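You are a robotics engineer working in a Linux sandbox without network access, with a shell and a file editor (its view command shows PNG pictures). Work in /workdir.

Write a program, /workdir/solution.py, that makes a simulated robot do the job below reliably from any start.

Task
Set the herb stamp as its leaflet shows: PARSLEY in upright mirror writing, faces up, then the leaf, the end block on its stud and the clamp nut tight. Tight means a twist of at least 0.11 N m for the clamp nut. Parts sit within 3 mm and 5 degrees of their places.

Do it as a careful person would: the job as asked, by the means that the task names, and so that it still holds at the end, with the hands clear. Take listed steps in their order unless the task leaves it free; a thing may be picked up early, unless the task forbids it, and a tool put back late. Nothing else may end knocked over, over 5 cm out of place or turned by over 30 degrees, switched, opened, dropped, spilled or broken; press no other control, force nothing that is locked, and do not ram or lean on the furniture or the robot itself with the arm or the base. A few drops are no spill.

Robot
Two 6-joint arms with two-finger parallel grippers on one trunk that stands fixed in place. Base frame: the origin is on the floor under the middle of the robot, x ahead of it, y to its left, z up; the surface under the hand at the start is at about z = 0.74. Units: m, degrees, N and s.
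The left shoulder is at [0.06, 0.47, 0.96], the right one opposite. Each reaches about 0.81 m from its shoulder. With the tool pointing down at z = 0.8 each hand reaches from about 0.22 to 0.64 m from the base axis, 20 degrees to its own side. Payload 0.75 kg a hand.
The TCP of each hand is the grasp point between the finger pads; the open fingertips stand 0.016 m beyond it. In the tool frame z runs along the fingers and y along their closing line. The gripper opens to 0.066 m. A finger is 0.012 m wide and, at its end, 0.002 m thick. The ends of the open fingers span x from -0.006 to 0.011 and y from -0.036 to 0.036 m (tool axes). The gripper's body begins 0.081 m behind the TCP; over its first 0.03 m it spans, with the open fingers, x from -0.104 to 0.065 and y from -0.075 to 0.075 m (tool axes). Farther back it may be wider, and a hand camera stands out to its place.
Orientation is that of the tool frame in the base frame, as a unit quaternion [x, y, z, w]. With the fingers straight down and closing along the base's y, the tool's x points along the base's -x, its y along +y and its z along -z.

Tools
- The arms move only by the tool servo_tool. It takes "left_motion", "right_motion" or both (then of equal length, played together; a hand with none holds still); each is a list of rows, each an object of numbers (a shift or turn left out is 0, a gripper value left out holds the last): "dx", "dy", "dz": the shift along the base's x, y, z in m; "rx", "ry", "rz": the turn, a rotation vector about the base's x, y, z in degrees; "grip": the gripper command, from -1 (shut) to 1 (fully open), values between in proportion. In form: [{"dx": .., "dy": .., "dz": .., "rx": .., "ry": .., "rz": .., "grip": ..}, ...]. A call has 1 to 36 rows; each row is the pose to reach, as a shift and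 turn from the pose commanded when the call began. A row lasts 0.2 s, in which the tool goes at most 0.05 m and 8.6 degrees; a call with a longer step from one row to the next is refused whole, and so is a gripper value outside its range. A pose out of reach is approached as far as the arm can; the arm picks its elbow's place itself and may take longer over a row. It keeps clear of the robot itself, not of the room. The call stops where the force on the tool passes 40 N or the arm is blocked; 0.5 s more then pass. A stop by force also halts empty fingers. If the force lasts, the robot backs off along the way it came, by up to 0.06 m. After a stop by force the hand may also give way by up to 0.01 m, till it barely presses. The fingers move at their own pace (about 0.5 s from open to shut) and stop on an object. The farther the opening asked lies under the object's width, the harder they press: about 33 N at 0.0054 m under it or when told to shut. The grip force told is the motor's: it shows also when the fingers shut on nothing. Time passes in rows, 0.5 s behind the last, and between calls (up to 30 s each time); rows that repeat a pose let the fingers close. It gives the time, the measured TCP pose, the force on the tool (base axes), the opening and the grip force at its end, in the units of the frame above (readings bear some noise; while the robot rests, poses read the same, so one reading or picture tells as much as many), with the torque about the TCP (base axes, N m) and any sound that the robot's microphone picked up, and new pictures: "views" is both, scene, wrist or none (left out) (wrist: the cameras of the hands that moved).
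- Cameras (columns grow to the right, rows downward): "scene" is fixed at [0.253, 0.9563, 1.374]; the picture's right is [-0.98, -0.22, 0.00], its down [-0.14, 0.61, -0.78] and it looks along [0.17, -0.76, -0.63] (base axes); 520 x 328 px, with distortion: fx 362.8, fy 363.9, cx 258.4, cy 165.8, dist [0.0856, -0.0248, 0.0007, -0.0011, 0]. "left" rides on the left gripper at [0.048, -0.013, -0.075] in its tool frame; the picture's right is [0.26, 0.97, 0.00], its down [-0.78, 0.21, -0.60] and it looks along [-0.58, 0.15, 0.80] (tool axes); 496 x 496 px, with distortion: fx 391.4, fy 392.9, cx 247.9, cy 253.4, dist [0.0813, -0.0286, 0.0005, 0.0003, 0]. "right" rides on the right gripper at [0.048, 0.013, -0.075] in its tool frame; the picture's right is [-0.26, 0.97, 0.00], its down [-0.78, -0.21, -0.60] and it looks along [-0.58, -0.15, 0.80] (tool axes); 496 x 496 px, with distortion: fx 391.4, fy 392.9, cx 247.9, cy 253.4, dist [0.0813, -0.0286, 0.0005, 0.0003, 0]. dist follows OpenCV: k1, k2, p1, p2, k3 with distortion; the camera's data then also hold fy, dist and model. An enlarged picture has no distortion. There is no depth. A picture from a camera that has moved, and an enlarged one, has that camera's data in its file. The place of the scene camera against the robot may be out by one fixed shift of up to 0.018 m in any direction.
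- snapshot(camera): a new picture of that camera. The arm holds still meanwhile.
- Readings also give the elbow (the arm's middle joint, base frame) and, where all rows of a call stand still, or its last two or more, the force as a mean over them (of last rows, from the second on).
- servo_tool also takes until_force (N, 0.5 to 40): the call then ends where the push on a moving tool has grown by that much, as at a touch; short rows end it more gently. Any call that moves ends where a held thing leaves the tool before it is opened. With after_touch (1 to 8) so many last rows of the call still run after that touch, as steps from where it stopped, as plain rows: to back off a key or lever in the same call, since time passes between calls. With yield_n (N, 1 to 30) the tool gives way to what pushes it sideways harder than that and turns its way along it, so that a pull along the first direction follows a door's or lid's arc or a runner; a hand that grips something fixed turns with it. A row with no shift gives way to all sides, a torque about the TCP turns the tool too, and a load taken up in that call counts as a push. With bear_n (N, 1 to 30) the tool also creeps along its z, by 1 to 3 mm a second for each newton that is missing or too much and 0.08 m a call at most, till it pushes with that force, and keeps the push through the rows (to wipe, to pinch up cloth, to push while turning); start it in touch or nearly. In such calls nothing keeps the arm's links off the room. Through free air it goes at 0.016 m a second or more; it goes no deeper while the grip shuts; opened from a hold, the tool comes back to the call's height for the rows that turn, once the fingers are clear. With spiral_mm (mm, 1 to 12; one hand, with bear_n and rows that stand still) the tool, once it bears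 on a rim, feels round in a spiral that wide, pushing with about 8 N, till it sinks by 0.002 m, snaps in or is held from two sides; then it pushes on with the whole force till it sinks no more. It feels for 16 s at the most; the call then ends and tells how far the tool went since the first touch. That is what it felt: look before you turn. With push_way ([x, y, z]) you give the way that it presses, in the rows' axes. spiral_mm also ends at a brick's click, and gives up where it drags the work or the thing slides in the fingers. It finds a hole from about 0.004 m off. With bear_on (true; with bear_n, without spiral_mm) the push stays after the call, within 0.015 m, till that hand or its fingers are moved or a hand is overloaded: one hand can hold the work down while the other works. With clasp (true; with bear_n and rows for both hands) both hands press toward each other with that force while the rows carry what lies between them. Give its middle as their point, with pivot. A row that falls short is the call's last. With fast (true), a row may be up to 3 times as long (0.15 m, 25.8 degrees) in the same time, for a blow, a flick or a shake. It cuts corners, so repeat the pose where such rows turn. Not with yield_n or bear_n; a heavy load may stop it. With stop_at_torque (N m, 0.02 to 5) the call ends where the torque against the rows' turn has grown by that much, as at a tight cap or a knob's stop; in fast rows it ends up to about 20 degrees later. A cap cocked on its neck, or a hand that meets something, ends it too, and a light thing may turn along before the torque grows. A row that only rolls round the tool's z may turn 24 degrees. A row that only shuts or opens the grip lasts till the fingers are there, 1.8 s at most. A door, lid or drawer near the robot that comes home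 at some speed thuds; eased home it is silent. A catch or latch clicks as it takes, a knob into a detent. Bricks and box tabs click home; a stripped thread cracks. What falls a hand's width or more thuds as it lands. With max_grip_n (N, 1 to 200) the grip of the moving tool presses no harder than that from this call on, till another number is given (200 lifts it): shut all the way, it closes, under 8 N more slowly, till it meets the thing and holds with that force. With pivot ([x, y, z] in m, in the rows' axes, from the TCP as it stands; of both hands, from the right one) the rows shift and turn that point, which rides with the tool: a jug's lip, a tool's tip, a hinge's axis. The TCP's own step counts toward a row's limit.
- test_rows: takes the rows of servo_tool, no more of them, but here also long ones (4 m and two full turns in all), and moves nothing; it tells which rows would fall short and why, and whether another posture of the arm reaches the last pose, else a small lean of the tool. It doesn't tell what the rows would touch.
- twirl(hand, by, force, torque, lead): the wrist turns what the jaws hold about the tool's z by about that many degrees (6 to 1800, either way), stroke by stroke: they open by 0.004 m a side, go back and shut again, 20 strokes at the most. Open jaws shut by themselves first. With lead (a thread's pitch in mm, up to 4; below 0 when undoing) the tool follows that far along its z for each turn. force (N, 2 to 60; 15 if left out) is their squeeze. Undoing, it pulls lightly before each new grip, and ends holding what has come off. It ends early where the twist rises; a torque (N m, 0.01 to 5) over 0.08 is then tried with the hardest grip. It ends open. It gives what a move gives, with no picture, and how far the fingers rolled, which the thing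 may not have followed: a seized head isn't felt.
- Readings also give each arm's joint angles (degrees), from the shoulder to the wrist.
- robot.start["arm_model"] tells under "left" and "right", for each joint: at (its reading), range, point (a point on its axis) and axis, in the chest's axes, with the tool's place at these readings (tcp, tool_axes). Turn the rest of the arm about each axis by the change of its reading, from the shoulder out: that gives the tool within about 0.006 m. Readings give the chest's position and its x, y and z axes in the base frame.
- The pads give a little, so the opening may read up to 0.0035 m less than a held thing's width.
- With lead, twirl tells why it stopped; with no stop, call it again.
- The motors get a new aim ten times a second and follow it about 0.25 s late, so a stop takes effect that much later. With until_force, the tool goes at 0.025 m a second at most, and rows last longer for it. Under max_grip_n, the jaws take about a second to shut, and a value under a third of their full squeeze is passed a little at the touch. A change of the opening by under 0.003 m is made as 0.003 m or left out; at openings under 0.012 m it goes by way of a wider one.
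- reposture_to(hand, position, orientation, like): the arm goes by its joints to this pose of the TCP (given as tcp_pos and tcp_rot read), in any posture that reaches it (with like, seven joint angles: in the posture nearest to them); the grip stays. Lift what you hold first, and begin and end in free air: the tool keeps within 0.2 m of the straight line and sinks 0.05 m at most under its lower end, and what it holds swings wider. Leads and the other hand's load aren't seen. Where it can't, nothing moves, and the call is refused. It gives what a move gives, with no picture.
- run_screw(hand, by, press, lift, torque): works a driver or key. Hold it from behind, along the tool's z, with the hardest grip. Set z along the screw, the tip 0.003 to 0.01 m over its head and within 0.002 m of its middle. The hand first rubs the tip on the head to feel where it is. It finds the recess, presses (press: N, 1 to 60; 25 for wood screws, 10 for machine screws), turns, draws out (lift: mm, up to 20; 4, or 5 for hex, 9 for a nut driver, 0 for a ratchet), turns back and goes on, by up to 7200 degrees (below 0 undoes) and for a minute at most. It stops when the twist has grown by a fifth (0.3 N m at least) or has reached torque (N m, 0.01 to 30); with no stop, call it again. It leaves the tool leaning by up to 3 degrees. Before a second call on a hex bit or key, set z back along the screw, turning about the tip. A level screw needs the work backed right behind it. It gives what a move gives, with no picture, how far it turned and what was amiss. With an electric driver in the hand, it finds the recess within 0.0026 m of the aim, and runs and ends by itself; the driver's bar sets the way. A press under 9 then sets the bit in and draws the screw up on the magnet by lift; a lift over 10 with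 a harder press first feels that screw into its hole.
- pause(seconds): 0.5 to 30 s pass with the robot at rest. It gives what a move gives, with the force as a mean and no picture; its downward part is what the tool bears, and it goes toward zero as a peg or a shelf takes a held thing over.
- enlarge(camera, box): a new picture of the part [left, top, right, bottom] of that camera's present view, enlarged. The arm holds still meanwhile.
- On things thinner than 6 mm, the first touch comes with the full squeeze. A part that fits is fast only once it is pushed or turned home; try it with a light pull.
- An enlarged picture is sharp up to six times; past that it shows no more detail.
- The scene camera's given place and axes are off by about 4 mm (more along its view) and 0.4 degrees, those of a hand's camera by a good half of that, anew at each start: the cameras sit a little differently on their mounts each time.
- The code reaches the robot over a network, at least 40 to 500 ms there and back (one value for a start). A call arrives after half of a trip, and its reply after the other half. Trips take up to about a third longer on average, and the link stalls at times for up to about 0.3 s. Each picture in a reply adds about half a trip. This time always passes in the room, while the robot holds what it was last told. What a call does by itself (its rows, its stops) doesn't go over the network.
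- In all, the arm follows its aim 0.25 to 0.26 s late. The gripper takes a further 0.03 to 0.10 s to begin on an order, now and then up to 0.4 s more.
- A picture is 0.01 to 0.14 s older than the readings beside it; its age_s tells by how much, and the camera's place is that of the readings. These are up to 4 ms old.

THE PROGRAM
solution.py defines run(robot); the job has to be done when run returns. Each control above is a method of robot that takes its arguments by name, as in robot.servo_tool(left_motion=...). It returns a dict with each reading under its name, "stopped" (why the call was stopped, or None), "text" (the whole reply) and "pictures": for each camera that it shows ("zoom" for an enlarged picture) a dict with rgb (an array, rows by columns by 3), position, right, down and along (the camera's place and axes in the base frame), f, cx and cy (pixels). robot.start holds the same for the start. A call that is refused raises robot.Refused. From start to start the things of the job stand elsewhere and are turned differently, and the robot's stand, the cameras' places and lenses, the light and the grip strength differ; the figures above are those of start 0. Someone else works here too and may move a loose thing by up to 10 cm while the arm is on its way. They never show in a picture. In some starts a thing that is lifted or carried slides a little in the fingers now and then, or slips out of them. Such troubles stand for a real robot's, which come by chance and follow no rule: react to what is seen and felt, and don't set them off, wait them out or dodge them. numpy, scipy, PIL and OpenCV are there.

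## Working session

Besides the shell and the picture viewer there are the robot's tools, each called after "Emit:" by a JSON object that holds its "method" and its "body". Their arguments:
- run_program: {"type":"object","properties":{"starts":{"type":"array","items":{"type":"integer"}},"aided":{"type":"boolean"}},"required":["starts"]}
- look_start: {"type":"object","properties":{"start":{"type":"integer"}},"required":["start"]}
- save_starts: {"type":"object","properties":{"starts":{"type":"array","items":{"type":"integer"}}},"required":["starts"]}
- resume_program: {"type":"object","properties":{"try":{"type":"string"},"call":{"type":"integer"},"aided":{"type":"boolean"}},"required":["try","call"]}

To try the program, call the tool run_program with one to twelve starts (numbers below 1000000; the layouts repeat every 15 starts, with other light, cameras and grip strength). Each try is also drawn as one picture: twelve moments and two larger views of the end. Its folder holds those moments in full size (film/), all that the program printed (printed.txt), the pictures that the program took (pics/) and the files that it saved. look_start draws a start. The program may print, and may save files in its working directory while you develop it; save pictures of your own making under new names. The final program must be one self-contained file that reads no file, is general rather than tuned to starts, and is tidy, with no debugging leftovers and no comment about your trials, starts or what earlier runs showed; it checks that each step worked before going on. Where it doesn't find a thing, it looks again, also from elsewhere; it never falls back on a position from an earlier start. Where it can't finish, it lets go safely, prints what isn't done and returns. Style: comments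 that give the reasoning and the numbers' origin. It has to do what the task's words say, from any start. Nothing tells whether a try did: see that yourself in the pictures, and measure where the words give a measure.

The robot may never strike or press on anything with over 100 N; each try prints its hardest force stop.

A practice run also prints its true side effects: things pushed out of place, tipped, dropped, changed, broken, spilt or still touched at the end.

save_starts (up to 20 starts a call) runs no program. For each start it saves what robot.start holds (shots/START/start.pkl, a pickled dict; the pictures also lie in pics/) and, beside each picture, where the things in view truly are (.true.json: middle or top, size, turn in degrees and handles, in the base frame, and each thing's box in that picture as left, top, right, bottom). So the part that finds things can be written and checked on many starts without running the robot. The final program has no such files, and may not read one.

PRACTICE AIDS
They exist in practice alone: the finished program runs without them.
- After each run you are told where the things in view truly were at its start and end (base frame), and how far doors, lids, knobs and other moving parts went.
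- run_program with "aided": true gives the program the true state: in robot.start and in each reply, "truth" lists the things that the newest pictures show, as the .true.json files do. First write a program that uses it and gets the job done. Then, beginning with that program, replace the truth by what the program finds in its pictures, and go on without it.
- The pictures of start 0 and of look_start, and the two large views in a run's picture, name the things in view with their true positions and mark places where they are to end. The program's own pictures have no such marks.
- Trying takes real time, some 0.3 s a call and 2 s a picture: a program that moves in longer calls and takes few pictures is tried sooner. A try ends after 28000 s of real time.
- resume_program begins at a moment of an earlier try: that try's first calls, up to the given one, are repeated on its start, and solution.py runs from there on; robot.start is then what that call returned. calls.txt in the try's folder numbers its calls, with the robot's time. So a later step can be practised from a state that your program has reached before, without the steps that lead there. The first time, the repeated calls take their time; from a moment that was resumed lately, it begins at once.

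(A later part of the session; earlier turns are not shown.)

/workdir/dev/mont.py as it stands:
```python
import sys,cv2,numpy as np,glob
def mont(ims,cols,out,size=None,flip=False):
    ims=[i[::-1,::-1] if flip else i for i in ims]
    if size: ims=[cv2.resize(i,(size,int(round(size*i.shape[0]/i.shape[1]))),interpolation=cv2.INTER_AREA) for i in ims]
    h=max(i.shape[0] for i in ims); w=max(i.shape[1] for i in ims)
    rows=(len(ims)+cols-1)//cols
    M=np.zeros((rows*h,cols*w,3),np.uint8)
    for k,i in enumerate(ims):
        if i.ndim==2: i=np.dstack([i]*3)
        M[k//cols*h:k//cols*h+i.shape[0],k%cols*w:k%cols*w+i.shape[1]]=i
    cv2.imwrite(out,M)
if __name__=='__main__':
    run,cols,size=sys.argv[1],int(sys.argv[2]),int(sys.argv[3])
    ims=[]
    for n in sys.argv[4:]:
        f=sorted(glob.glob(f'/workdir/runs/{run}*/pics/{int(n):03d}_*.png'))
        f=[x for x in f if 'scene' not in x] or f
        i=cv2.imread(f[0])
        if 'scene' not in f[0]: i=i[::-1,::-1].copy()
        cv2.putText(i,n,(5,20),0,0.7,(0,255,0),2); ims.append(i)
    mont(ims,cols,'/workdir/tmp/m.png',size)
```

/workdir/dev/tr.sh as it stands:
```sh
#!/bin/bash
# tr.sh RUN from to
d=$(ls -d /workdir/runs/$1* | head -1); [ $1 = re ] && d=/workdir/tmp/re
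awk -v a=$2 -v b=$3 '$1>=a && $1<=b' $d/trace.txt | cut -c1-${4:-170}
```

```bash
cd /workdir && bash dev/tr.sh 061_start322 150 215 190
```

```text
 150    move r [542.8 -250.5 778.4|y93.8 l0.5] off [ 0.5 -1.8 -0.5] F [ 4.3  1.9 -2.2] w20.9
 150    rel [50.6 -0.5 9.5|-0.2 0.2 -0.0]
 151    move r [542.9 -252.0 776.9|y93.8 l0.5] off [ 0.3 -1.1  0.5] F [ 2.9  2.1 -1.1] w20.9
 151    rel [49.8 -0.3 9.0|-0.1 0.2 -0.0]
 151  let_go right
 152    move r [543.2 -253.2 777.4|y93.8 l0.6] off [ 0.1  0.1 -0.3] F [1.7 0.6 0.5] w20.9
 153    grip 40.00 w39.9 f0 [541.7 -253.9 777.3|y93.8 l0.5]
 154    move r [541.4 -253.5 832.3|y93.8 l0.5] off [-0.1 -0.  -0.2] F [-1.4 -1.  -0.5] w39.9
 154 inspect
 155   move r [549.8 -358.3 845.9|y93.6 l0.0] off [ 1.1  0.1 -1.2] F [ 2.   0.  -0.6] w65.9
 156   track holder sup 0.95 seen 0.77 d [-0.2 1.2 -0.8|1.0 0.4 0.0] -> [545.1 -303.7 740.1|1.0 0.4 93.6]
 156   seen holder [ 545.3 -303.6  748.1] y93.6 true [ 544 -300  758] y93 t0
 156   track P sup 0.88 seen 0.43 d [-0.7 -0.3 -0.1|0.1 0.1 0.1] -> [540.2 -220.0 748.0|0.1 0.1 93.7]
 156   sits P True
 156   track A sup 0.77 seen 0.44 d [-1.3 -0.2 0.0|0.0 0.1 0.3] -> [541.2 -237.6 748.1|0.0 0.1 93.9]
 156   sits A True
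 156   track R sup 0.78 seen 0.97 d [-1.8 -0.2 -0.0|0.1 -0.1 -0.7] -> [542.4 -255.0 748.1|0.1 -0.1 93.0]
 156   sits R True
 156 ferry S
 156  take S grasp(left w35 lean-30 skew0 along0 cost45)
 158    move r [260.0 -600.0 980.0|y-0.0 l0.0] off [ 0.2 -0.3  1.3] F [ 0.4 -0.8 -0.2] w65.9
 160    move l [463.3 133.6 809.7|y-112.0 l30.0] off [-0.4  1.1 -0.2] F [0.2 0.2 0.2] w53.0
 161    track None sup 0.65 seen 1.00 d [-0.5 5.3 3.0|1.5 -4.5 2.5] -> [465.6 168.0 762.2|y67.5 l34.1]
 161    seen S [473.9 166.8 749.9] y-110.1 true [471 164 751] y70 t90
 162    move l [471.4 161.3 756.6|y-111.5 l35.2] off [ 5.2 -0.1  7.7] F [ 1.3 -1.2  5.9] w53.0
 163    track None sup 0.59 seen 1.00 d [0.7 -3.5 0.2|-4.0 -0.6 0.4] -> [468.1 166.1 763.9|y67.6 l30.4]
 163    seen S [475.6 165.4 751. ] y-110.2 true [471 164 751] y70 t90
 164    move l [473.7 159.6 757.6|y-112.3 l35.9] off [6.2 2.  8.6] F [0.4 1.3 4.6] w53.0
 165    move l [472.2 158.6 756.1|y-112.3 l35.9] off [ 7.7  3.1 10. ] F [1.  2.1 5.3] w53.0
 165 PRINT Trouble: something is in the hand's way
 165 recover
 166   grip 66.00 w66.0 f0 [480.4 161.6 766.0|y-111.4 l36.0]
 167   move l [469.8 131.1 810.5|y-111.4 l36.0] off [-0.2  1.  -1. ] F [ 0.9 -1.4 -0.2] w66.0
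 167 inspect
 168   renewed left [469.5 132.1 809.5|y-111.5 l36.0] 444.70
 170   move l [260.0 600.0 980.0|y-0.0 l0.0] off [0.6 0.6 1.4] F [0.4 1.3 0.4] w66.0
 172   move r [548.8 -358.5 845.1|y93.6 l0.0] off [-1.   1.7 -0.9] F [ 0.  -0.6 -1.4] w65.9
 173   track holder sup 0.95 seen 0.76 d [0.0 0.0 0.1|1.0 0.4 0.1] -> [545.2 -303.6 740.2|1.0 0.4 93.7]
 173   seen holder [ 545.4 -303.5  748.2] y93.7 true [ 544 -300  758] y93 t0
 173   track P sup 0.88 seen 0.39 d [-0.6 -0.2 -0.1|0.1 0.0 -0.0] -> [540.1 -219.8 748.1|0.1 0.0 93.7]
 173   sits P True
 173   track A sup 0.74 seen 0.41 d [-1.2 -0.2 -0.0|0.2 0.1 1.1] -> [541.3 -237.4 748.2|0.2 0.1 94.8]
 173   sits A True
 173   track R sup 0.85 seen 0.90 d [-1.7 0.1 -0.1|0.8 -0.2 0.9] -> [542.1 -254.9 748.1|0.8 -0.2 94.7]
 173   sits R True
 173 ferry S
 173  take S grasp(left w35 lean45 skew0 along0 cost68)
 175    move r [260.0 -600.0 980.0|y-0.0 l0.0] off [-0.2  0.2  0.9] F [-0.3  0.1 -0.3] w65.9
 178    move l [494.8 206.8 801.4|y-114.9 l45.0] off [-0.5  0.1 -0.6] F [ 0.9 -0.4 -1. ] w53.0
 179    track None sup 0.24 seen 1.00 d [4.9 5.3 0.7|-1.0 2.2 5.3] -> [462.6 163.4 759.9|y61.8 l28.7]
 179 PRINT Trouble: the S is not where it was
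 179 recover
 179  seek S
 179   PRINT Looking for the S
 179   look_round S [475.6 165.4 751. ] 200 0.68
 179    look_over [475.6 165.4 751. ] 130 955.00
 182      move l [342.7 132.9 955.0|y-0.0 l20.0] off [-0.5  0.2  0.2] F [-2.4  2.2 -1.4] w66.0
 184      move l [278.4 209.5 955.0|y-25.0 l20.0] off [-0.3 -0.3  0.2] F [ 0.1 -0.2 -0.2] w66.0
 185    look_over [475.6 165.4 751. ] 200 980.00
 186      move l [310.6 171.2 980.0|y-50.0 l20.0] off [0.2 0.5 0.2] F [-0.8 -0.6  0. ] w66.0
 188      move l [397.0 187.2 980.0|y-40.0 l20.0] off [-1.3 -0.1  0.7] F [-2.8  2.1 -1.1] w66.0
 190      move l [397.0 187.2 980.0|y10.0 l20.0] off [ 0.4 -0.  -0. ] F [-0.2  0.5  0.1] w66.0
 191  found S [468.2 166.0 766.7|y68.5 l31.1] true [471 164 751] y70 t90
 191 inspect
 193   move l [260.0 600.0 980.0|y-0.0 l0.0] off [0.6 0.1 1.1] F [ 0.9  0.  -0.3] w66.0
 195   move r [548.9 -358.4 845.2|y93.7 l0.0] off [-2.3  0.7 -0.2] F [-2.5 -1.7 -0.5] w65.9
 196   track holder sup 0.95 seen 0.77 d [0.0 0.3 0.1|1.2 0.3 -0.1] -> [545.1 -303.6 740.3|1.2 0.3 93.7]
 196   seen holder [ 545.2 -303.5  748.3] y93.7 true [ 544 -300  758] y93 t0
 196   track P sup 0.83 seen 0.43 d [-0.8 -0.2 -0.1|0.1 0.1 -0.2] -> [540.1 -220.0 748.2|0.1 0.1 93.5]
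 196   sits P True
 196   track A sup 0.76 seen 0.40 d [-1.5 -0.1 -0.0|0.2 0.1 0.9] -> [541.1 -237.6 748.3|0.2 0.1 94.6]
 196   sits A True
 196   track R sup 0.80 seen 0.89 d [-1.8 0.1 -0.1|0.8 -0.3 0.7] -> [542.0 -254.9 748.2|0.8 -0.3 94.4]
 196   sits R True
 196 ferry S
 196  take S grasp(left w35 lean-40 skew9 along0 cost87)
 198    move r [260.0 -600.0 980.0|y-0.0 l0.0] off [0.1 0.3 1. ] F [ 2.1 -0.5 -0.2] w65.9
 200    move l [485.9 205.2 802.0|y76.0 l40.0] off [ 1.7 -0.6  0.9] F [ 1.6 -0.6 -0.1] w56.0
 201    track None sup 0.20 seen 1.00 d [3.6 7.4 0.2|1.6 -1.4 -1.6] -> [461.2 165.1 762.5|y70.5 l32.9]
 201 PRINT Trouble: the S is not where it was
 201 recover
 201  seek S
 201   PRINT Looking for the S
 201   look_round S [475.7 164.3 754. ] 200 0.68
 201    look_over [475.7 164.3 754. ] 130 955.00
 203      move l [342.7 132.9 955.0|y-0.0 l20.0] off [-1.1  1.1  0.9] F [-2.2  1.7 -0.1] w66.0
 205      move l [278.4 209.5 955.0|y-25.0 l20.0] off [ 0.1 -0.3 -0.2] F [ 0.7  0.3 -1.4] w66.0
 206    look_over [475.7 164.3 754. ] 200 980.00
 207      move l [310.6 171.2 980.0|y-50.0 l20.0] off [-0.2  0.1 -0.3] F [ 1.1 -0.6  0.5] w66.0
 209      move l [397.0 187.2 980.0|y-40.0 l20.0] off [-1.2  0.4 -0.1] F [-1.   0.9 -0.7] w66.0
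 211      move l [397.0 187.2 980.0|y10.0 l20.0] off [0.5 0.4 0.7] F [ 0.4  0.6 -0.8] w66.0
 212    survey 955.00 610.00 0.68
 212     look_over [520.  90. 740.] 610.00 955.00
 214       move l [260.0 600.0 980.0|y-0.0 l0.0] off [-0.1  0.4  1.5] F [0.9 0.1 0.8] w66.0
```

```bash
cd /workdir && cat src/70_bench* src/90_job*
```

```text
# ---------------------------------------------------------------------------------------------
# What lies where on the table
# ---------------------------------------------------------------------------------------------

# A thing is looked for face up, on another of its sides, or propped against something.
STANDING, FALLEN, LEANING = range(3)
# In the hands' pictures, things that are there nearly always pass the first merit, and look-alikes
# seldom do. The second is enough for a closer look, or when nothing better is to be found.
GOOD_MERIT, FAIR_MERIT = 0.68, 0.55


class Thing:
    """A thing and where it was last seen. level is the height that it stands on, and its doubt."""

    def __init__(self, shape, level=(TABLE, 0.5)):
        self.shape, self.name, self.level, self.pose = shape, shape.name, level, None
        # Its pose in the finished stamp, in the holder's axes, and how far it has stayed short of that.
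        self.corners, self.seat, self.short = corners(shape.low, shape.high), None, 0.0
        # A fallen block's glyph can't be read, so it is followed as a bare block.
        self.model, self.lost, self.in_place = shape, True, False

    def seen_at(self, fit):
        self.model, self.lost, pose = fit.shape, False, fit.pose
        if isinstance(fit.shape, Nut):
            pose = frame(turn(swing(EZ, pose[:3, 2])), pose[:3, 3])
        self.pose = settled(fit.shape, pose)

    @property
    def upright(self):
        return self.pose[2, 2] > 0.9

    @property
    def plumb(self):
        return self.pose[2, 2] > 0.99

    @property
    def askew(self):
        """Whether it leans on something, with none of its faces down."""
        return np.abs(self.pose[2, :3]).max() < 0.99

    @property
    def middle(self):
        return middle_of(self.shape, self.pose)

    def box(self, margin=0.0):
        return apply(self.pose, corners(self.shape.low - margin, self.shape.high + margin))


class Floor:
    """Where the table is bare but for the known things: it is grey and has no sharp edges."""
    grid = Grid((200, -620), (880, 740), 0.5)

    def __init__(self, views, things):
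        votes, voters = 0, 1e-6
        for view in views:
            hidden = np.zeros(self.grid.xy.shape[:2], np.float32)
            for thing in things:
                if view.shows(thing.box()).any():
                    paint(hidden, self.grid.cells(view.on_level(view.project(thing.box(7)), TABLE)), 1)
            light = view.map("light")
            marked = np.abs(blur(light, 1.0) - blur(light, 3.0)) > 0.035
            marked |= np.abs(view.map("r-g")) + np.abs(view.map("g-b")) > 0.3
            marked = cv2.dilate((marked * cv2.erode(view.clear, disc(8))).astype(np.float32), disc(4))
            bare = (self.grid.lay(view, marked, TABLE) < 0.2) | (hidden > 0)
            weight = cv2.erode(shown_on(view, self.grid, TABLE), disc(4)) * (1 - 0.99 * hidden)
            votes, voters = votes + weight * bare, voters + weight
        # Smooth patches within a thing's outline are cut off from the table by that outline.
        bare = cv2.morphologyEx((votes / voters > 0.4).astype(np.uint8), cv2.MORPH_OPEN, disc(3))
        self.bare = np.zeros_like(bare)
        self.bare[tuple(max(blobs(bare), key=len).T[::-1])] = 1
        # Specks are streaks in the table's surface, or shadows.
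        for pixels in blobs(1 - self.bare):
            if len(pixels) < 450 * self.grid.scale ** 2:
                self.bare[tuple(pixels.T[::-1])] = 1

    def heights(self, things):
        """How high each cell is built over. The board is the highest of the unnamed low things."""
        heights = (1 - self.bare.astype(np.float32)) * 14
        for thing in sorted(things, key=lambda thing: thing.box()[:, 2].max()):
            paint(heights, self.grid.cells(thing.box()), thing.box()[:, 2].max() - TABLE)
        return heights

    def room(self, things):
        """How far each cell is from anything on the table."""
        free = (self.heights(things) == 0).astype(np.uint8)
        return cv2.distanceTransform(free, cv2.DIST_L2, 5) / self.grid.scale


def tilted(shape, pose, tilt):
    middle = middle_of(shape, pose)
    return frame(turn(tilt), middle) @ shift(*-middle) @ pose


def settled(shape, pose):
    """The pose, set level about its middle if the thing rests on a face, as it mostly does."""
    axis = np.argmax(np.abs(pose[2, :3]))
    tilt = swing(pose[:3, axis] * np.sign(pose[2, axis]), EZ)
    return pose if np.linalg.norm(tilt) > 10 and shape is not HOLDER else tilted(shape, pose, tilt)


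def colour_merit(view, shape, pose):
    """Whether the shape covers the right stuff."""
    box = apply(pose, corners(shape.low + 3, shape.high - 3))
    shares = np.array(list(itertools.product((0.05, 1), repeat=4)))
    top = shares @ box[np.argsort(box[:, 2])[4:]] / shares.sum(1, keepdims=True) + 3 * EZ
    return ramp(sample(view.map(shape.stuff), view.project(np.vstack([top, box]))).mean(), 0.15, 0.4)


def with_face_at_red_end(views, pose):
    """Of a bare block's two ends, the face is at the one that shows red, else at the hidden one."""
    relief = Grid((-6, -8), (6, 8), 1.0).points(Block.body + Block.relief - 0.5).reshape(-1, 3)

    def redness(view, pose):
        hidden = behind_box(relief, apply(inverse(pose), view.eye), Block.low, (*Block.high[:2], Block.body))
        return (sample(view.map("red"), view.project(apply(pose, relief[~hidden]))) - 0.1).sum()

    other = pose @ frame(turn(180 * EX), EZ * Block.body)
    return max(pose, other, key=lambda pose: sum(redness(view, pose) for view in views))


def plainness(views, pose, screens):
    """Whether a bare block's sides are free of edges. A side letter covers up to 0.4 of a side
    with them, and the stamp that is pictured on the leaflet 0.6 or more."""
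    spots = Grid((-0.65, -0.65), (0.65, 0.65), 3.08).points(1).reshape(-1, 3)
    sides = [(np.roll(spots * sign, k, 1), np.roll(EZ * sign, k)) for k in range(3) for sign in (-1, 1)]
    size, found = np.array([*Block.high[:2], Block.body / 2]), [[0.0]]
    for view in views:
        busy = np.linalg.norm(edge_field(view.rgb), axis=2)
        for spots, outward in sides:
            points = apply(pose, spots * size + size * EZ)
            if outward[2] < 1 and angle_between(pose[:3, :3] @ outward, view.eye - points[0]) < 58:
                found.append(sample(busy, view.project(points))[view.shows(points) & ~screened(view, points, screens)])
    return ramp(np.concatenate(found).mean(), 0.75, 0.45)


def right_way_round(view, fit, screens=(), margin=0.0):
    """The holder, the end block, the leaf and the S look much the same when turned end for end.
    The fit is turned so if the evidence for that is greater by the margin."""
    if fit.shape.name not in ("holder", "end block", "leaf", "S"):
        return fit
    other = fit_shape(close_up(view, fit.shape, fit.pose), fit.shape, fit.pose @ frame(turn(180 * EZ)),
                      (2, 2, 2, 1, 1, 2), reach=3.0, screens=screens)
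    gain = sum(other.evidence[k] - fit.evidence[k] for k in (GLYPH, HOLE, STUD))
    if isinstance(fit.shape, Block):
        gain += 5 * (face_likeness(view, fit.shape, other.pose) - face_likeness(view, fit.shape, fit.pose))
    return other if gain > margin else fit


class Bench:
    """The things of the job, the look-alikes near them, and how to tell each in a view."""
    # The blocks on the letter board stand in pockets, about 8 mm above the table.
    in_pockets = ("T", "F", "V", "B")

    def __init__(self):
        self.reader, self.tumbler = FaceReader(), Tumbler()
        self.blocks = {name: Thing(block, (TABLE + 8, 4.0) if name in self.in_pockets else (TABLE, 0.5))
                       for name, block in BLOCKS.items()}
        self.holder, self.end_block, self.nut = Thing(HOLDER), Thing(END_BLOCK), Thing(NUT)
        self.parts = [self.blocks[name] for name in (*"PARSLEY", "leaf")] + [self.end_block, self.nut]
        # misses are the shapes that a close look failed to find, and where they were expected.
        self.thumb_nuts, self.misses, self.floor = [], [], None
        # Where each part belongs, in the holder's axes. As on the leaflet, the P stands against
        # the end of the channel that is away from the stud, and the others close up behind it.
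        for k, block in enumerate(self.parts[:8]):
            block.seat = shift(HOLDER.channel_x1 - (2 * k + 1) * Block.high[0], 0, HOLDER.floor)
        self.end_block.seat = shift(HOLDER.stud_x - END_BLOCK.hole_x, 0, HOLDER.floor)
        self.nut.seat = shift(HOLDER.stud_x, 0, HOLDER.floor + END_BLOCK.high[2])

    def known(self, *but):
        things = [*self.blocks.values(), self.holder, self.end_block, self.nut, *self.thumb_nuts]
        return [thing for thing in things if thing.pose is not None and thing not in but]

    def standing(self, view):
        if view.blocks is None:
            # A glyph matches its own picture by 0.9 or more, and another's by 0.86 at most. Seen
            # edge on, it can pass for the leaf, but then it has no block's outline round it.
            view.blocks = [fit for fit in self.reader.standing_blocks(view) if fit.merit > 0.88 and fit.support > 0.36]
        return view.blocks

    def sightings(self, view, thing, near, radius, posture):
        """Fits of what may be the thing within radius of near, each with a merit from 0 to 1."""
        shape = thing.shape
        if isinstance(shape, Block):
            return [fit for fit in self.standing(view) if fit.shape is shape]
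        if shape is HOLDER and (fits := self.filled_holders(view)):
            return fits
        ups = [EZ] * (posture != FALLEN) + [EY] * (posture != STANDING and shape is END_BLOCK)
        poses = [pose for up in ups
                 for pose in search(view, shape, resting(shape, up), near, radius, 2 if posture == LEANING else 5)]
        poses = [pose for pose in poses if middle_of(shape, pose)[0] > STAND[0] + 10]
        if shape is NUT and self.end_block.in_place and posture != FALLEN:
            poses += [self.holder.pose @ shift(z=z) @ thing.seat for z in (3, 10)]
        if isinstance(shape, Nut):
            others = [other for other in (self.nut, *self.thumb_nuts) if other is not thing]
            poses = [pose for pose in poses if all(flat_distance(pose[:3, 3], other.middle) > 30 for other in others)]
        if posture == LEANING:
            tilts = [turn(EZ * yaw) @ (angle, 0, 0) for angle in (13, 27) for yaw in range(0, 360, 60)]
            poses = [tilted(shape, pose, tilt) for pose in poses for tilt in tilts]
        fits = [self.examine(view, shape, pose) for pose in poses]
        return [fit for fit in fits if fit.merit > GOOD_MERIT]

    def tumbled(self, thing, views, near, radius):
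        """Fits of what may be a block that has fallen within radius of near."""
        others, woods = [(other.shape, other.pose) for other in self.known(thing, self.holder) if not other.lost], []
        for view in views:
            # The closing covers the letter on a block's side.
            woods.append(cv2.morphologyEx(np.maximum(view.map("wood"), view.map("red")), cv2.MORPH_CLOSE, disc(3)))
            for fit in self.standing(view):
                if fit.shape is not thing.shape:
                    others.append((fit.shape, fit.pose))
                    paint(woods[-1], view.project(apply(fit.pose, corners(Block.low, Block.high)[1::2])), 0)

        def free(pose):
            core = apply(pose, np.vstack([corners(Block.low + 4, Block.high - 4), EZ * Block.body / 2]))
            return all(within_box(apply(inverse(there), core), shape.low + 1, shape.high - 1).sum() < 2
                       for shape, there in others)

        spots = around(near, radius, 0.35).points(TABLE).reshape(-1, 3)
        spots = spots[(np.linalg.norm((spots - near)[:, :2], axis=1) < radius) & (spots[:, 0] > STAND[0] + 10)]
        # Its middle is up to 32 mm high on the letter board, and up to 52 mm on the row.
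        middles = np.vstack([spots[self.over_holder(spots, 15) | (z < 32)] + z * EZ for z in range(7, 53, 3)])
        poses = itertools.islice(filter(free, self.tumbler.guesses(views, woods, middles)), 60)
        return [fit for fit in (self.agreed(thing, views, pose) for pose in poses) if free(fit.pose)]

    def agreed(self, thing, views, pose):
        """Fits a bare block in each of the views that show it, and takes the mean."""
        probe = Thing(BARE_BLOCK)
        probe.pose = pose
        views = [close_up(view, BARE_BLOCK, pose) for view in views if view.shows(probe.middle)]
        screens = [screen for screen in self.screens(probe) if screen[0] is not thing.shape]
        for tilt in (6, 3):
            fits = [fit_shape(view, BARE_BLOCK, pose, (3, 3, 3, tilt, tilt, tilt), screens=screens) for view in views]
            weights = [fit.seen * fit.support ** 3 + 1e-6 for fit in fits]
            pose = frame(Rotation.from_matrix([fit.pose[:3, :3] for fit in fits]).mean(weights).as_matrix(),
                         np.average([fit.pose[:3, 3] for fit in fits], 0, weights))
        mean = Fit(BARE_BLOCK, with_face_at_red_end(views, pose))
        # The less of it the views show, the less their support counts.
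        support = sum(fit.support * fit.seen for fit in fits) / (sum(fit.seen for fit in fits) + 0.2)
        mean.merit = support * plainness(views, mean.pose, screens) * self.allowance(probe)
        return mean

    def allowance(self, thing):
        """Against the holder's gleam, a bare block shows about a seventh fewer edges than against the table."""
        return 1.17 if thing.model is BARE_BLOCK and self.at_holder(thing, -6) else 1

    def filled_holders(self, view):
        """A holder with blocks in it no longer looks like one, but they tell where it is."""
        found = []
        for fit in self.standing(view):
            block = self.blocks[fit.shape.name]
            if block.in_place:
                pose = settled(HOLDER, fit.pose @ inverse(block.seat))
                found.append(track(view, HOLDER, pose, (6, 6, 3, 1, 1, 4), 8, self.screens(self.holder, pose)))
                found[-1].merit = found[-1].support * ramp(found[-1].seen, 0.1, 0.3)
        return [fit for fit in found if fit.merit > GOOD_MERIT]

    def examine(self, view, shape, pose):
        """Fits a shape that the search has proposed, and judges it."""
        patch, far = close_up(view, shape, pose), np.linalg.norm(pose[:3, 3] - view.eye)
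        slack = (0.1 * far,) * 3 + (2, 2, 10)
        fit = fit_shape(patch, shape, pose, slack, reach=5.0 + 2.0 * (far < 200))
        if fit.support > 0.4:
            fit = right_way_round(view, fit)
        # A thing of another size comes out at a wrong height, by a share of its distance.
        fit.raised = (middle_of(shape, fit.pose) - middle_of(shape, pose))[2] / far
        fit.merit = (fit.support * colour_merit(patch, shape, fit.pose) * ramp(fit.seen, 0.3, 0.55)
                     * ramp(fit.raised, 0.25, 0.12) * ramp(fit.raised, -0.09, -0.05))
< truncated lines 270-655 >
...bench, views = self.setter, self.bench, []
        # A covered part can't be seen, and is kept where it was seen before.
        doubtful = [part for part in bench.parts if part.in_place and not bench.covered(part)]
        for x, radius in ((-55, 12), (-100, 5), (20, 5)):
            lookout = bench.holder.pose @ tool((x, 0, 105), 0)
            if hand.spare(lookout) > 1.5:
                self.travel(hand, lookout, FULL_OPENING)
                views.append(hand.look())
                self.watch(hand, bench.holder, radius, views[-1])
                if bench.end_block.in_place:
                    # The stud is hidden now, but the row has no room left to shift in.
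                    bench.follow_row(views[-1], radius, ())
                doubtful = [part for part in doubtful if not bench.sits(views[-1], part)]
                if not doubtful:
                    break
        self.checked = True
        if doubtful:
            # Whatever was set after it has to come out again.
            for part in bench.parts[bench.parts.index(doubtful[0]):]:
                part.in_place = False
            for part in doubtful:
                part.lost = not any(bench.follow(view, part, 8) for view in views)
            raise Trouble(f"the {doubtful[0].name} is not in its place")
        # An end block that has slipped out over its stud may have fallen right into its place.
        if bench.blocks["leaf"].in_place and not bench.end_block.in_place and bench.at_holder(bench.end_block, 0):
            bench.end_block.in_place = any(bench.sits(view, bench.end_block) for view in views)

    # --- Putting parts in. Poses are the held part's, in the holder's axes. ---

    def hold_at(self, *places, **options):
        hand = self.setter
        hand.go(*[self.bench.holder.pose @ place @ inverse(hand.hold) for place in places], **options)
        return self.held_at()

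    def held_at(self):
        return (inverse(self.bench.holder.pose) @ self.setter.pose @ self.setter.hold)[:3, 3]

    def watch_holder(self, radius):
        """Part and holder are measured in the same picture, so the arm's errors drop out."""
        hand, bench = self.setter, self.bench
        view = self.look_at_held(hand)
        self.watch_again(hand, bench.holder, radius, view)
        if isinstance(hand.held.shape, Block) and not bench.follow_row(view, radius, hand.screens):
            raise Trouble("the row is not where it was")

    def line_up(self, place, tolerance):
        """Carries the held part over the holder and lowers it to that pose."""
        hand, holder = self.setter, self.bench.holder
        self.travel(hand, hand.raised(holder.pose @ place @ inverse(hand.hold)))
        self.watch_holder(8)
        if angle_between(hand.hold[:3, 2], -EZ) > (6 if hand.held.shape is NUT else 14):
            raise Trouble(f"the {hand.held.name} has turned in the fingers")
        self.hold_at(place, pace=12)
        self.watch_holder(3)
        hand.close_in(holder.pose @ place @ inverse(hand.hold), tolerance)

    def set_block(self, block):
        """The channel leaves 0.4 mm a side, less than the arm is sure of. So the block goes in
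        aslant: its low edge first, then sideways against the wall, then upright. That is done
        7 mm short of its place; it is then slid up against the row."""
        def place(x, y, z, roll=0):
            return block.seat @ frame(turn(EX * roll), (x, y, z))

        depth = HOLDER.rim - HOLDER.floor
        self.line_up(place(-7, 1.8, depth + 4, 9), (2.5, 1.2, 2.0))
        height = depth - 1.8
        for sweep in (2.0, 4.0):
            rest = self.hold_at(place(-7, 1.8, height + 3.8, 9), place(-7, 1.8, height, 9), pace=3, touching=True)
            self.hold_at(place(-7, -sweep, height - 0.7, 9), place(-7, -sweep, 3, 4), place(-7, 0, 0.5),
                         pace=2, touching=True)
            self.look_at_held(self.setter)
            if self.held_at()[2] < HOLDER.floor + depth / 2:
                break
            # Pressed on the rim, it doesn't slide, so the next try goes only as low as this one got.
            height = max(rest[2] - HOLDER.floor, height)
        else:
            raise Trouble(f"the {block.name} stays on the rim")
        # Across its own line the arm pushes with only 0.35 N per mm, and a wall's rub holds the
        # block back. So it is wagged, and aimed ever farther till it has closed up the row.
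        short = np.inf
        for beyond in (2, 4, 7, 11, 15):
            wag = [place(beyond, y, 2) for y in (1, -1, 0)]
            before, short = short, block.seat[0, 3] - self.hold_at(*wag, pace=2, touching=True)[0]
            if short < 0.2 or before - 0.3 < short < 1:
                break
        # A pressed row is a spring, which would throw the block over as the fingers open. In easing
        # off, the arm goes about 0.5 mm farther than it is told.
        self.hold_at(*[place(0.5, y, 0.5) for y in (0.7, -0.7, 0)], pace=2, touching=True)

    def set_on_stud(self, part):
        """The hole leaves under a millimetre. If the part lands on the stud's top, it is rubbed
        round on it in growing circles, pressed by the arm's springiness, till it sinks."""
        entry = shift(*part.seat[:2, 3], HOLDER.stud_top)
        self.line_up(shift(z=3) @ entry, (0.8, 0.8, 2.0))
        pressed = shift(z=-4.5) @ entry
        for radius in (0, 1.0, 1.6, 2.4, 3.2):
            circle = [shift(*turn(EZ * angle) @ (radius, 0, 0)) @ pressed for angle in range(0, 361, 45) if radius]
            miss = self.hold_at(*circle, pressed, pace=0.9 if radius else 2, touching=True) - entry[:3, 3]
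            # The nut sinks 3 mm before its thread begins.
            if miss[2] < -1.8:
                return
            pressed = shift(*np.clip(-miss[:2], -2.5, 2.5)) @ pressed
        raise Trouble(f"the {part.name} doesn't go on the stud")

    def set_end_block(self, part):
        """It is let down till the fingertips meet the rim; the stud guides it the rest of the way."""
        self.set_on_stud(part)
        for twists in ((0,), (2, -2, 0), (4, -4, 0)):
            places = [shift(z=2.5) @ part.seat @ frame(turn(EZ * twist)) for twist in twists]
            if self.hold_at(*places, pace=3, touching=True)[2] < HOLDER.rim - 1:
                return
        # The row may be too long, so its last block is set and pushed up once more.
        self.bench.blocks["leaf"].in_place = False
        raise Trouble("the end block stays on the rim")

    def set_part(self, part, grasp):
        hand = self.setter
        self.take(part, grasp)
        self.checked = False
        if part.shape is NUT:
            # It is round, so it can go on with the camera looking along the holder.
            hand.hold[:3, :3] = DOWN
            self.set_on_stud(part)
            # The rubbing has left the joints strained, and the hand would creep up or down.
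            hand.go(shift(z=-1) @ hand.pose)
            part.pose, hand.held = shift(*apply(hand.pose, hand.hold[:3, 3])), None
            self.tighten()
            return
        (self.set_end_block if part.shape is END_BLOCK else self.set_block)(part)
        self.let_go(hand)
        part.in_place = True

    # --- The nut ---

    def grip_nut(self):
        """Takes the nut on its stud in line with the last joint, the fingertips 5 mm over the end block."""
        hand, nut, holder = self.setter, self.bench.nut, self.bench.holder
        self.watch(hand, nut, 5)
        if not self.bench.on_stud(nut):
            raise Trouble("the clamp nut is off its stud")
        # Each stroke drags the holder a little, and the nut tells by how much.
        drag = (nut.pose - holder.pose @ nut.seat)[:2, 3]
        self.bench.note(holder, Fit(HOLDER, shift(*drag) @ holder.pose))
        height = (holder.pose @ nut.seat)[2, 3] + 5 + TIP_NEAR[2]
        target = tool((*nut.pose[:2, 3], height), yaw_of(hand.pose)) @ shift(x=-1)
        hand.close_in(target, (1.3, 2.0, 1.8))
        hand.shut()
        if hand.opening < 2 * NUT.radius - 5:
            raise Trouble("the fingers missed the clamp nut")

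    def run_down(self):
        """Turns the nut to its seat, which takes 6.4 turns. The fingers open only a little between
        the strokes, so that they pass the leaf."""
        hand, nut = self.setter, self.bench.nut
        for _ in range(12):
            # A stroke brings it down by 1.1 mm, and its height is seen to about 2 mm. Near its seat
            # the stop is set finer, as a weak grip slips round the flutes at 0.15 N m.
            near_seat = (inverse(self.bench.holder.pose @ nut.seat) @ nut.pose)[2, 3] < 3.5
            if hand.roll(self.stroke_end, sink=2.0, stop_at_torque=0.1 if near_seat else 0.15):
                if hand.empty:
                    raise Trouble("the fingers have lost the clamp nut")
                if near_seat:
                    return
                hand.roll(-self.stroke_end, sink=-2.0)
                raise Trouble("the clamp nut bound before it was down, and has been turned back")
            hand.grip(self.nut_opening)
            hand.roll(-self.stroke_end, sink=-2.0)
            self.grip_nut()
        raise Trouble("the clamp nut doesn't meet its seat")

    def twist_home(self):
        """After a stop the wrist turns back a little, so the last twist is made in small steps and
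        measured. It is given up at the first slip, which would work the nut out of the fingers."""
        hand, readings, width = self.setter, [], self.setter.opening
        self.twists.append(0.0)
        for _ in range(8):
            roll = hand.backward(hand.command)[5] + 1.5
            if roll > JOINT_HIGH[5] or hand.roll(roll) or hand.opening < width - 0.6:
                return
            # One reading may be off by 0.04 N m, so three are averaged.
            readings.append(hand.twist - self.joint_twist)
            twist = sum(readings[-3:]) / 3
            gain = twist - self.twists[-1]
            self.twists[-1] += max(gain, 0)
            if twist > 0.22 or gain < (0.005 if self.tight else -0.025):
                return

    @property
    def tight(self):
        """The aim is to pass the task's 0.11 N m by a good margin. If the grip is too weak for
        that in several tries, the reading's noise will do as a margin."""
        return max(self.twists, default=0) > max(0.165 - 0.01 * len(self.twists), 0.13)

    def tighten(self):
        """Begins with the nut in the fingers, on its stud."""
        self.checked = False
        if len(self.twists) > 10:
            raise Defeat(f"the clamp nut takes only {max(self.twists):.2f} N m in this grip")
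        if self.twists:
            self.twist_home()
        # A nut that turns freely takes 0.025 N m.
        if not self.twists or self.twists[-1] < 0.06 and not self.tight:
            self.run_down()
            self.twist_home()
        # The nut has twelve flutes, and the fingers hold twice as well before a ridge as behind it.
        # They have slipped by some 7 degrees, so the next grip is half a flute on from this one.
        self.next_yaw = yaw_of(self.setter.pose) - 8
        self.setter.back_off(self.nut_opening)
        self.bench.nut.in_place = self.tight

    def tighten_again(self):
        hand, nut = self.setter, self.bench.nut
        yaw = self.next_yaw + 30 * round((heading(self.bench.holder.pose[:3, 0]) - self.next_yaw) / 30)
        self.travel(hand, backed(tool(nut.middle, yaw), HOVER), self.nut_opening)
        self.watch(hand, nut, 8)
        hand.go(tool(nut.middle + 14 * EZ, yaw_of(hand.pose)), pace=12)
        self.grip_nut()
        self.tighten()

    # --- The whole ---

    def step(self):
        """Does the next thing that is to be done, and tells whether there was any."""
        bench = self.bench
        lost = next((thing for thing in (bench.holder, *bench.parts) if thing.lost), None)
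        part = next((part for part in bench.parts if not part.in_place), None)
        if lost:
            self.seek(lost)
        elif self.setter is None:
            self.choose_setter()
        elif self.awkward(self.setter) > (10 if part is bench.parts[0] else 30):
            self.bring_holder()
        elif not self.checked:
            self.inspect()
        elif part is None:
            return False
        elif bench.on_stud(bench.nut):
            if part is not bench.nut:
                raise Defeat(f"the nut is on, but the {part.name} is not in its place")
            self.tighten_again()
        elif stray := bench.stray(part):
            self.ferry(stray)
        elif grasp := self.planner.setting_grasp(part, self.setter):
            self.set_part(part, grasp)
        else:
            self.ferry(part)
        return True

    def recover(self):
        """Empties the hands and takes them up from the table."""
        self.checked = False
        for hand in self.hands:
            thing = hand.held
            if thing and hand.empty:
                thing.pose, thing.lost, hand.held = hand.pose @ hand.hold, True, None
                # It may still hang by an edge, and would then be carried off.
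                hand.grip(20)
            elif thing is self.bench.holder:
                self.let_go(hand)
                thing.lost = True
            elif thing:
                end = self.planner.ferrying(thing, self.setter, held=hand.grasp)[1]
                self.put_down(hand, thing.pose if end is None else end @ hand.grasp.hold)
            if apply(hand.pose, TIP_FAR)[2] < CARRY - 15:
                hand.back_off(min(max(hand.opening, 24) + 14, FULL_OPENING))

    def work(self):
        """Without mishaps the job takes about 35 steps."""
        troubles = 0
        for _ in range(150):
            try:
                if troubles:
                    self.recover()
                if self.bench.floor is None:
                    self.survey(HIGH, MOST)
                elif not self.step():
                    return
                troubles = 0
            except Trouble as trouble:
                print("Trouble:", trouble)
                troubles += 1
                if troubles > 7 or sum(hand.bumps for hand in self.hands) > 4:
                    raise Defeat(str(trouble)) from trouble
        raise Defeat("too much went wrong")

    def withdraw(self):
        for _ in range(3):
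            try:
                self.recover()
                for hand in self.hands:
                    self.park(hand)
                return
            except Trouble as trouble:
                print("Trouble:", trouble)


def run(robot):
    job = Job(robot)
    try:
        job.work()
        print(f"The stamp is set, and the clamp nut took a twist of {max(job.twists):.2f} N m.")
    except Defeat as defeat:
        print(f"Not done, as {defeat}. Still to be set:",
              ", ".join(part.name for part in job.bench.parts if not part.in_place))
    job.withdraw()
```

```bash
cd /workdir && bash dev/tr.sh 061_start322 45 62 190; cd dev; python fits.py 061_start322 3 400 161 163 179 201; cat fits.py | head -30
```

```text
  45     look_over [470.3 165.3 753.6] 200 980.00
  46       move l [397.0 187.2 980.0|y-40.0 l20.0] off [-0.6  0.6 -0.6] F [-1.4  2.4 -0.7] w66.0
  48       move l [397.0 187.2 980.0|y10.0 l20.0] off [ 0.2 -0.2 -0. ] F [ 2.  -1.6  0.7] w66.0
  51       move l [358.7 219.3 980.0|y-90.0 l20.0] off [-0.4  1.4  1.1] F [-1.4  0.5 -0.1] w66.0
  52  holder [ 565.2 -292.   748.9] y82 up1.0 true [ 564 -290  758] y82 t0
  52  P [ 584.1 -135.2  752. ] y1 up1.0 true [ 579 -133  755] y1 t0
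  52  A [ 524.6 -144.3  755.7] y-94 up1.0 true [ 523 -143  755] y-93 t0
  52  R [ 474.3 -217.7  753.4] y-145 up1.0 true [ 473 -216  755] y-145 t0
  52  S [475.6 164.1 754.9] y-110 up-0.8 true [471 164 751] y70 t90
  52  L [452.7 -78.  752.9] y-5 up1.0 true [449 -77 755] y-6 t0
  52  E [ 332.4 -144.2  756.5] y56 up1.0 true [ 331 -143  755] y56 t0
  52  Y [ 381.4 -126.7  756.2] y-43 up1.0 true [ 380 -125  755] y-43 t0
  52  leaf [652.8 208.7 752.1] y135 up1.0 true [651 208 755] y134 t0
  52  end block [ 430.4 -375.8  749.5] y28 up1.0 true [ 429 -374  748] y29 t0
  52  clamp nut [ 436.6 -309.3  742.4] y-0 up1.0 true [ 436 -308  746] y119 t0
  52 choose_setter
  52 bring_holder
  52  take holder grasp(right w38 lean0 skew0 along0 cost0)
  54    move l [260.0 600.0 980.0|y-0.0 l0.0] off [1.1 0.8 0.4] F [0.2 0.7 1.1] w66.0
  56    move r [565.2 -291.5 814.9|y82.1 l0.0] off [-0.3  3.4  0.4] F [1.6 1.2 0.5] w56.0
  57    track holder sup 0.97 seen 0.55 d [-1.0 -0.7 -0.5|0.5 -0.0 0.5] -> [565.7 -293.1 740.4|0.5 -0.0 82.6]
  57    seen holder [ 565.7 -293.1  748.4] y82.6 true [ 564 -290  758] y82 t0
  58    move r [565.8 -292.6 759.4|y82.6 l0.0] off [-1.9 -1.6  0.2] F [-2.5 -0.7  0.1] w56.0
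  59    track holder sup 0.97 seen 0.60 d [0.4 -0.2 0.3|0.6 0.0 0.0] -> [566.0 -292.7 740.7|0.6 0.0 82.7]
  59    seen holder [ 566.  -292.7  748.7] y82.7 true [ 564 -290  758] y82 t0
  60    grip 0 w38.0 f29 [564.5 -294.1 759.9|y82.8 l0.2]
  61   move r [549.3 -309.6 760.4|y94.1 l0.0] off [-3.   5.2 -0.5] F [-2.   0.  -0.4] w38.0
  61  let_go right
  62    move r [546.3 -304.5 759.9|y94.0 l0.3] off [ 0.  -0.1 -0. ] F [0.6 0.7 0.6] w38.0
"""python fits.py RUN cols size n n n : montage of overlays -> tmp/m.png"""
import sys,glob,cv2
from mont import mont
d='/workdir/tmp/re' if sys.argv[1]=='re' else glob.glob('/workdir/runs/%s*'%sys.argv[1])[0]
F=[f for n in sys.argv[4:] for f in sorted(glob.glob(d+'/fits/%04d_%s*'%(int(n.split(':')[0]),(n.split(':')+[''])[1])))]
mont([cv2.imread(f) for f in F],int(sys.argv[2]),'/workdir/tmp/m.png',int(sys.argv[3]))
```

```bash
cd /workdir && cat src/70_bench* | sed -n 268,420p
```

```text
        fit.merit = (fit.support * colour_merit(patch, shape, fit.pose) * ramp(fit.seen, 0.3, 0.55)
                     * ramp(fit.raised, 0.25, 0.12) * ramp(fit.raised, -0.09, -0.05))
        return fit

    def candidates(self, thing, views, near, radius, posture, bar):
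        """Fits of what may be the thing, with a merit over the bar, the likeliest first."""
        weighed, groups = [], []
        if isinstance(thing.shape, Block) and posture == FALLEN and len(views) > 1:
            weighed = [(fit.merit, fit) for fit in self.tumbled(thing, views, near, radius)]
        elif posture == STANDING or thing in (self.end_block, self.nut):
            for k, view in enumerate(views):
                for fit in self.sightings(view, thing, near, radius, posture):
                    fit.picture = k
                    group = next((g for g in groups if flat_distance(g[0].pose[:3, 3], fit.pose[:3, 3]) < 28), None)
                    groups.append([fit]) if group is None else group.append(fit)
            weighed = [(self.weigh(thing, group), max(group, key=lambda fit: fit.merit * (1 + fit.seen)))
                       for group in groups]
        weighed = [(weight - self.discredit(fit), fit) for weight, fit in weighed]
        return [fit for weight, fit in sorted(weighed, key=lambda pair: -pair[0]) if weight > bar]

    def discredit(self, fit):
        """What seemed to be there, and wasn't when seen from close by, gives way to other sightings.
        A glyph does so at once: if it can't be read from above, its block leans."""
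        count = sum(shape is fit.shape and flat_distance(middle_of(shape, fit.pose), place) < 25
                    for shape, place in self.misses)
        return count * (0.35 if fit.shape in BLOCKS.values() else 0.06)

    def weigh(self, thing, group):
        weight = max(fit.merit for fit in group) + 0.03 * (len({fit.picture for fit in group}) - 1)
        if thing is self.nut:
            # The thumb nuts are wider and taller, so they seem 3 to 9 % nearer than they are.
            weight -= 0.2 * ramp(np.median([fit.raised for fit in group]), 0.02, 0.08)
        return weight

    def find(self, thing, views, near, radius, postures=(STANDING, FALLEN), bar=GOOD_MERIT):
        """Sets the thing's pose from the best sighting in the views, and tells if there was one."""
        for posture in postures:
            if fits := self.candidates(thing, views, near, radius, posture, bar):
                self.note(thing, fits[0])
                return True
        return False

    def note(self, thing, fit):
        thing.seen_at(fit)
        for part in self.parts:
            if part.in_place:
                part.pose = self.holder.pose @ part.seat

    def over_holder(self, points, margin):
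        if self.holder.pose is None:
            return np.zeros(len(points), bool)
        return (np.abs(apply(inverse(self.holder.pose), points)[:, :2]) < HOLDER.high[:2] + margin).all(1)

    def at_holder(self, thing, margin):
        """Whether some of the thing is over the holder, or within the margin of it."""
        return (thing is not self.holder and thing.pose is not None
                and self.over_holder(np.vstack([thing.box(), thing.middle]), margin).any())

    def screens(self, thing, holder_pose=None):
        """What may hide some of the holder, or of a thing close to it."""
        if thing is not self.holder and not self.at_holder(thing, 25):
            return []
        pose = self.holder.pose if holder_pose is None else holder_pose
        others = [part for part in self.parts if part is not thing and not part.lost and self.at_holder(part, 0)]
        boxes = WALLS * (thing is not self.holder) + [STUD_IN_HOLE] * (thing is self.end_block)
        return ([(part.shape, pose @ part.seat if part.in_place else part.pose) for part in others]
                + [(box, pose) for box in boxes])

    def follow(self, view, thing, radius, screens=()):
        """Brings the pose of a thing up to date that is expected within radius of where it was."""
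        screens = [*screens, *self.screens(thing)]
        tilt = 1 if thing.plumb else 2
        slack = (radius, radius, radius / 2, tilt, tilt, radius / 2)
        fit = track(view, thing.model, thing.pose, slack, radius, screens)
        if fit.support > 0.5 and not (thing is self.holder and self.parts[0].in_place):
            fit = right_way_round(view, fit, screens, 0.15)
        fit.support *= self.allowance(thing)
        if fit.borne_out:
            self.note(thing, fit)
            return True
        if self.find(thing, [view], thing.middle, 120) or self.find(thing, [view], thing.middle, 20, (LEANING,)):
            return True
        if isinstance(thing.shape, Block) or not thing.upright:
            self.misses.append((thing.model, thing.middle))
        return False

    def error(self, view, part, radius, screens=()):
        """The part's pose in the axes of its seat, or None if the view doesn't show it there."""
        seat = self.holder.pose @ part.seat
        slack = (0.5, 0.5, 3, 0.5, 0.5, 0.5) if part is self.nut else (radius, radius, 0.3, 0.5, 0.5, 3)
        fit = track(view, part.shape, seat, slack, radius + 1, [*screens, *self.screens(part)])
        # In the row, little of a block's outline shows, but its glyph does.
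        there = (face_likeness(view, part.shape, fit.pose, screens) > 0.6 if isinstance(part.shape, Block)
                 else fit.borne_out)
        return inverse(seat) @ fit.pose if there else None

    def sits(self, view, part):
        """Whether the view shows the part in its place. The channel itself keeps a part's turn
        within 4 degrees, and the nut can be off only by its height. Along the row the picture
        may be 2.5 mm out, but the end block fits only if the gaps add up to under 3 mm."""
        if (error := self.error(view, part, 3)) is None:
            return False
        x, y, z = error[:3, 3]
        part.short = -x
        return abs(x) < 4.5 and max(abs(y), z) < 2.3 and abs(heading(error[:3, 0])) < 6

    def follow_row(self, view, radius, screens):
        """From over the channel the holder's ends are hidden, so its place along its length is
        taken from the last block in sight. Tells whether that block is there."""
        for block in [block for block in self.parts[7::-1] if block.in_place]:
            # Of a glyph's outline, which is 48 to 97 mm long, a good part has to show.
            if (seen_edges(view, block.shape, block.pose, 1.0, screens)[0][:, 9] == GLYPH).sum() > 35:
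                if (error := self.error(view, block, radius, screens)) is None:
                    return False
                gaps = max(block.short - self.parts[0].short, 0)
                self.note(self.holder, Fit(HOLDER, self.holder.pose @ shift(x=error[0, 3] + gaps)))
                break
        return True

    def over_stud(self, nut):
        place = apply(inverse(self.holder.pose), nut.pose[:3, 3])
        return flat_distance(place, nut.seat[:3, 3]) < 8 and HOLDER.rim < place[2] < HOLDER.stud_top + 1

    def on_stud(self, nut):
        return self.over_stud(nut) and nut.plumb

    def covered(self, part):
        """Whether another part lies on it."""
        return any(flat_distance(other.middle, part.middle) < 25 and other.middle[2] > part.middle[2] + 10
                   for other in self.parts if not other.lost)

    def stray(self, due):
        """A part, other than the one that is due, that lies in the holder or so close to it that
        the fingers would meet it. Those that were set last come out first."""
        return next((part for part in self.parts[::-1]
                     if part is not due and not part.in_place and self.at_holder(part, 8)), None)

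    def find_thumb_nuts(self, views):
        """Once the clamp nut is known, the other nuts are noted, lest they be taken for it later."""
        for other in [Thing(THUMB_NUT) for _ in range(3)]:
            if self.nut.lost or not self.find(other, views, MIDDLE, MOST, (STANDING,)):
                return
            self.thumb_nuts.append(other)

    def note_thumb_nut(self, pose):
        self.thumb_nuts.append(Thing(THUMB_NUT))
        self.thumb_nuts[-1].seen_at(Fit(THUMB_NUT, shift(*pose[:2, 3], TABLE)))
```

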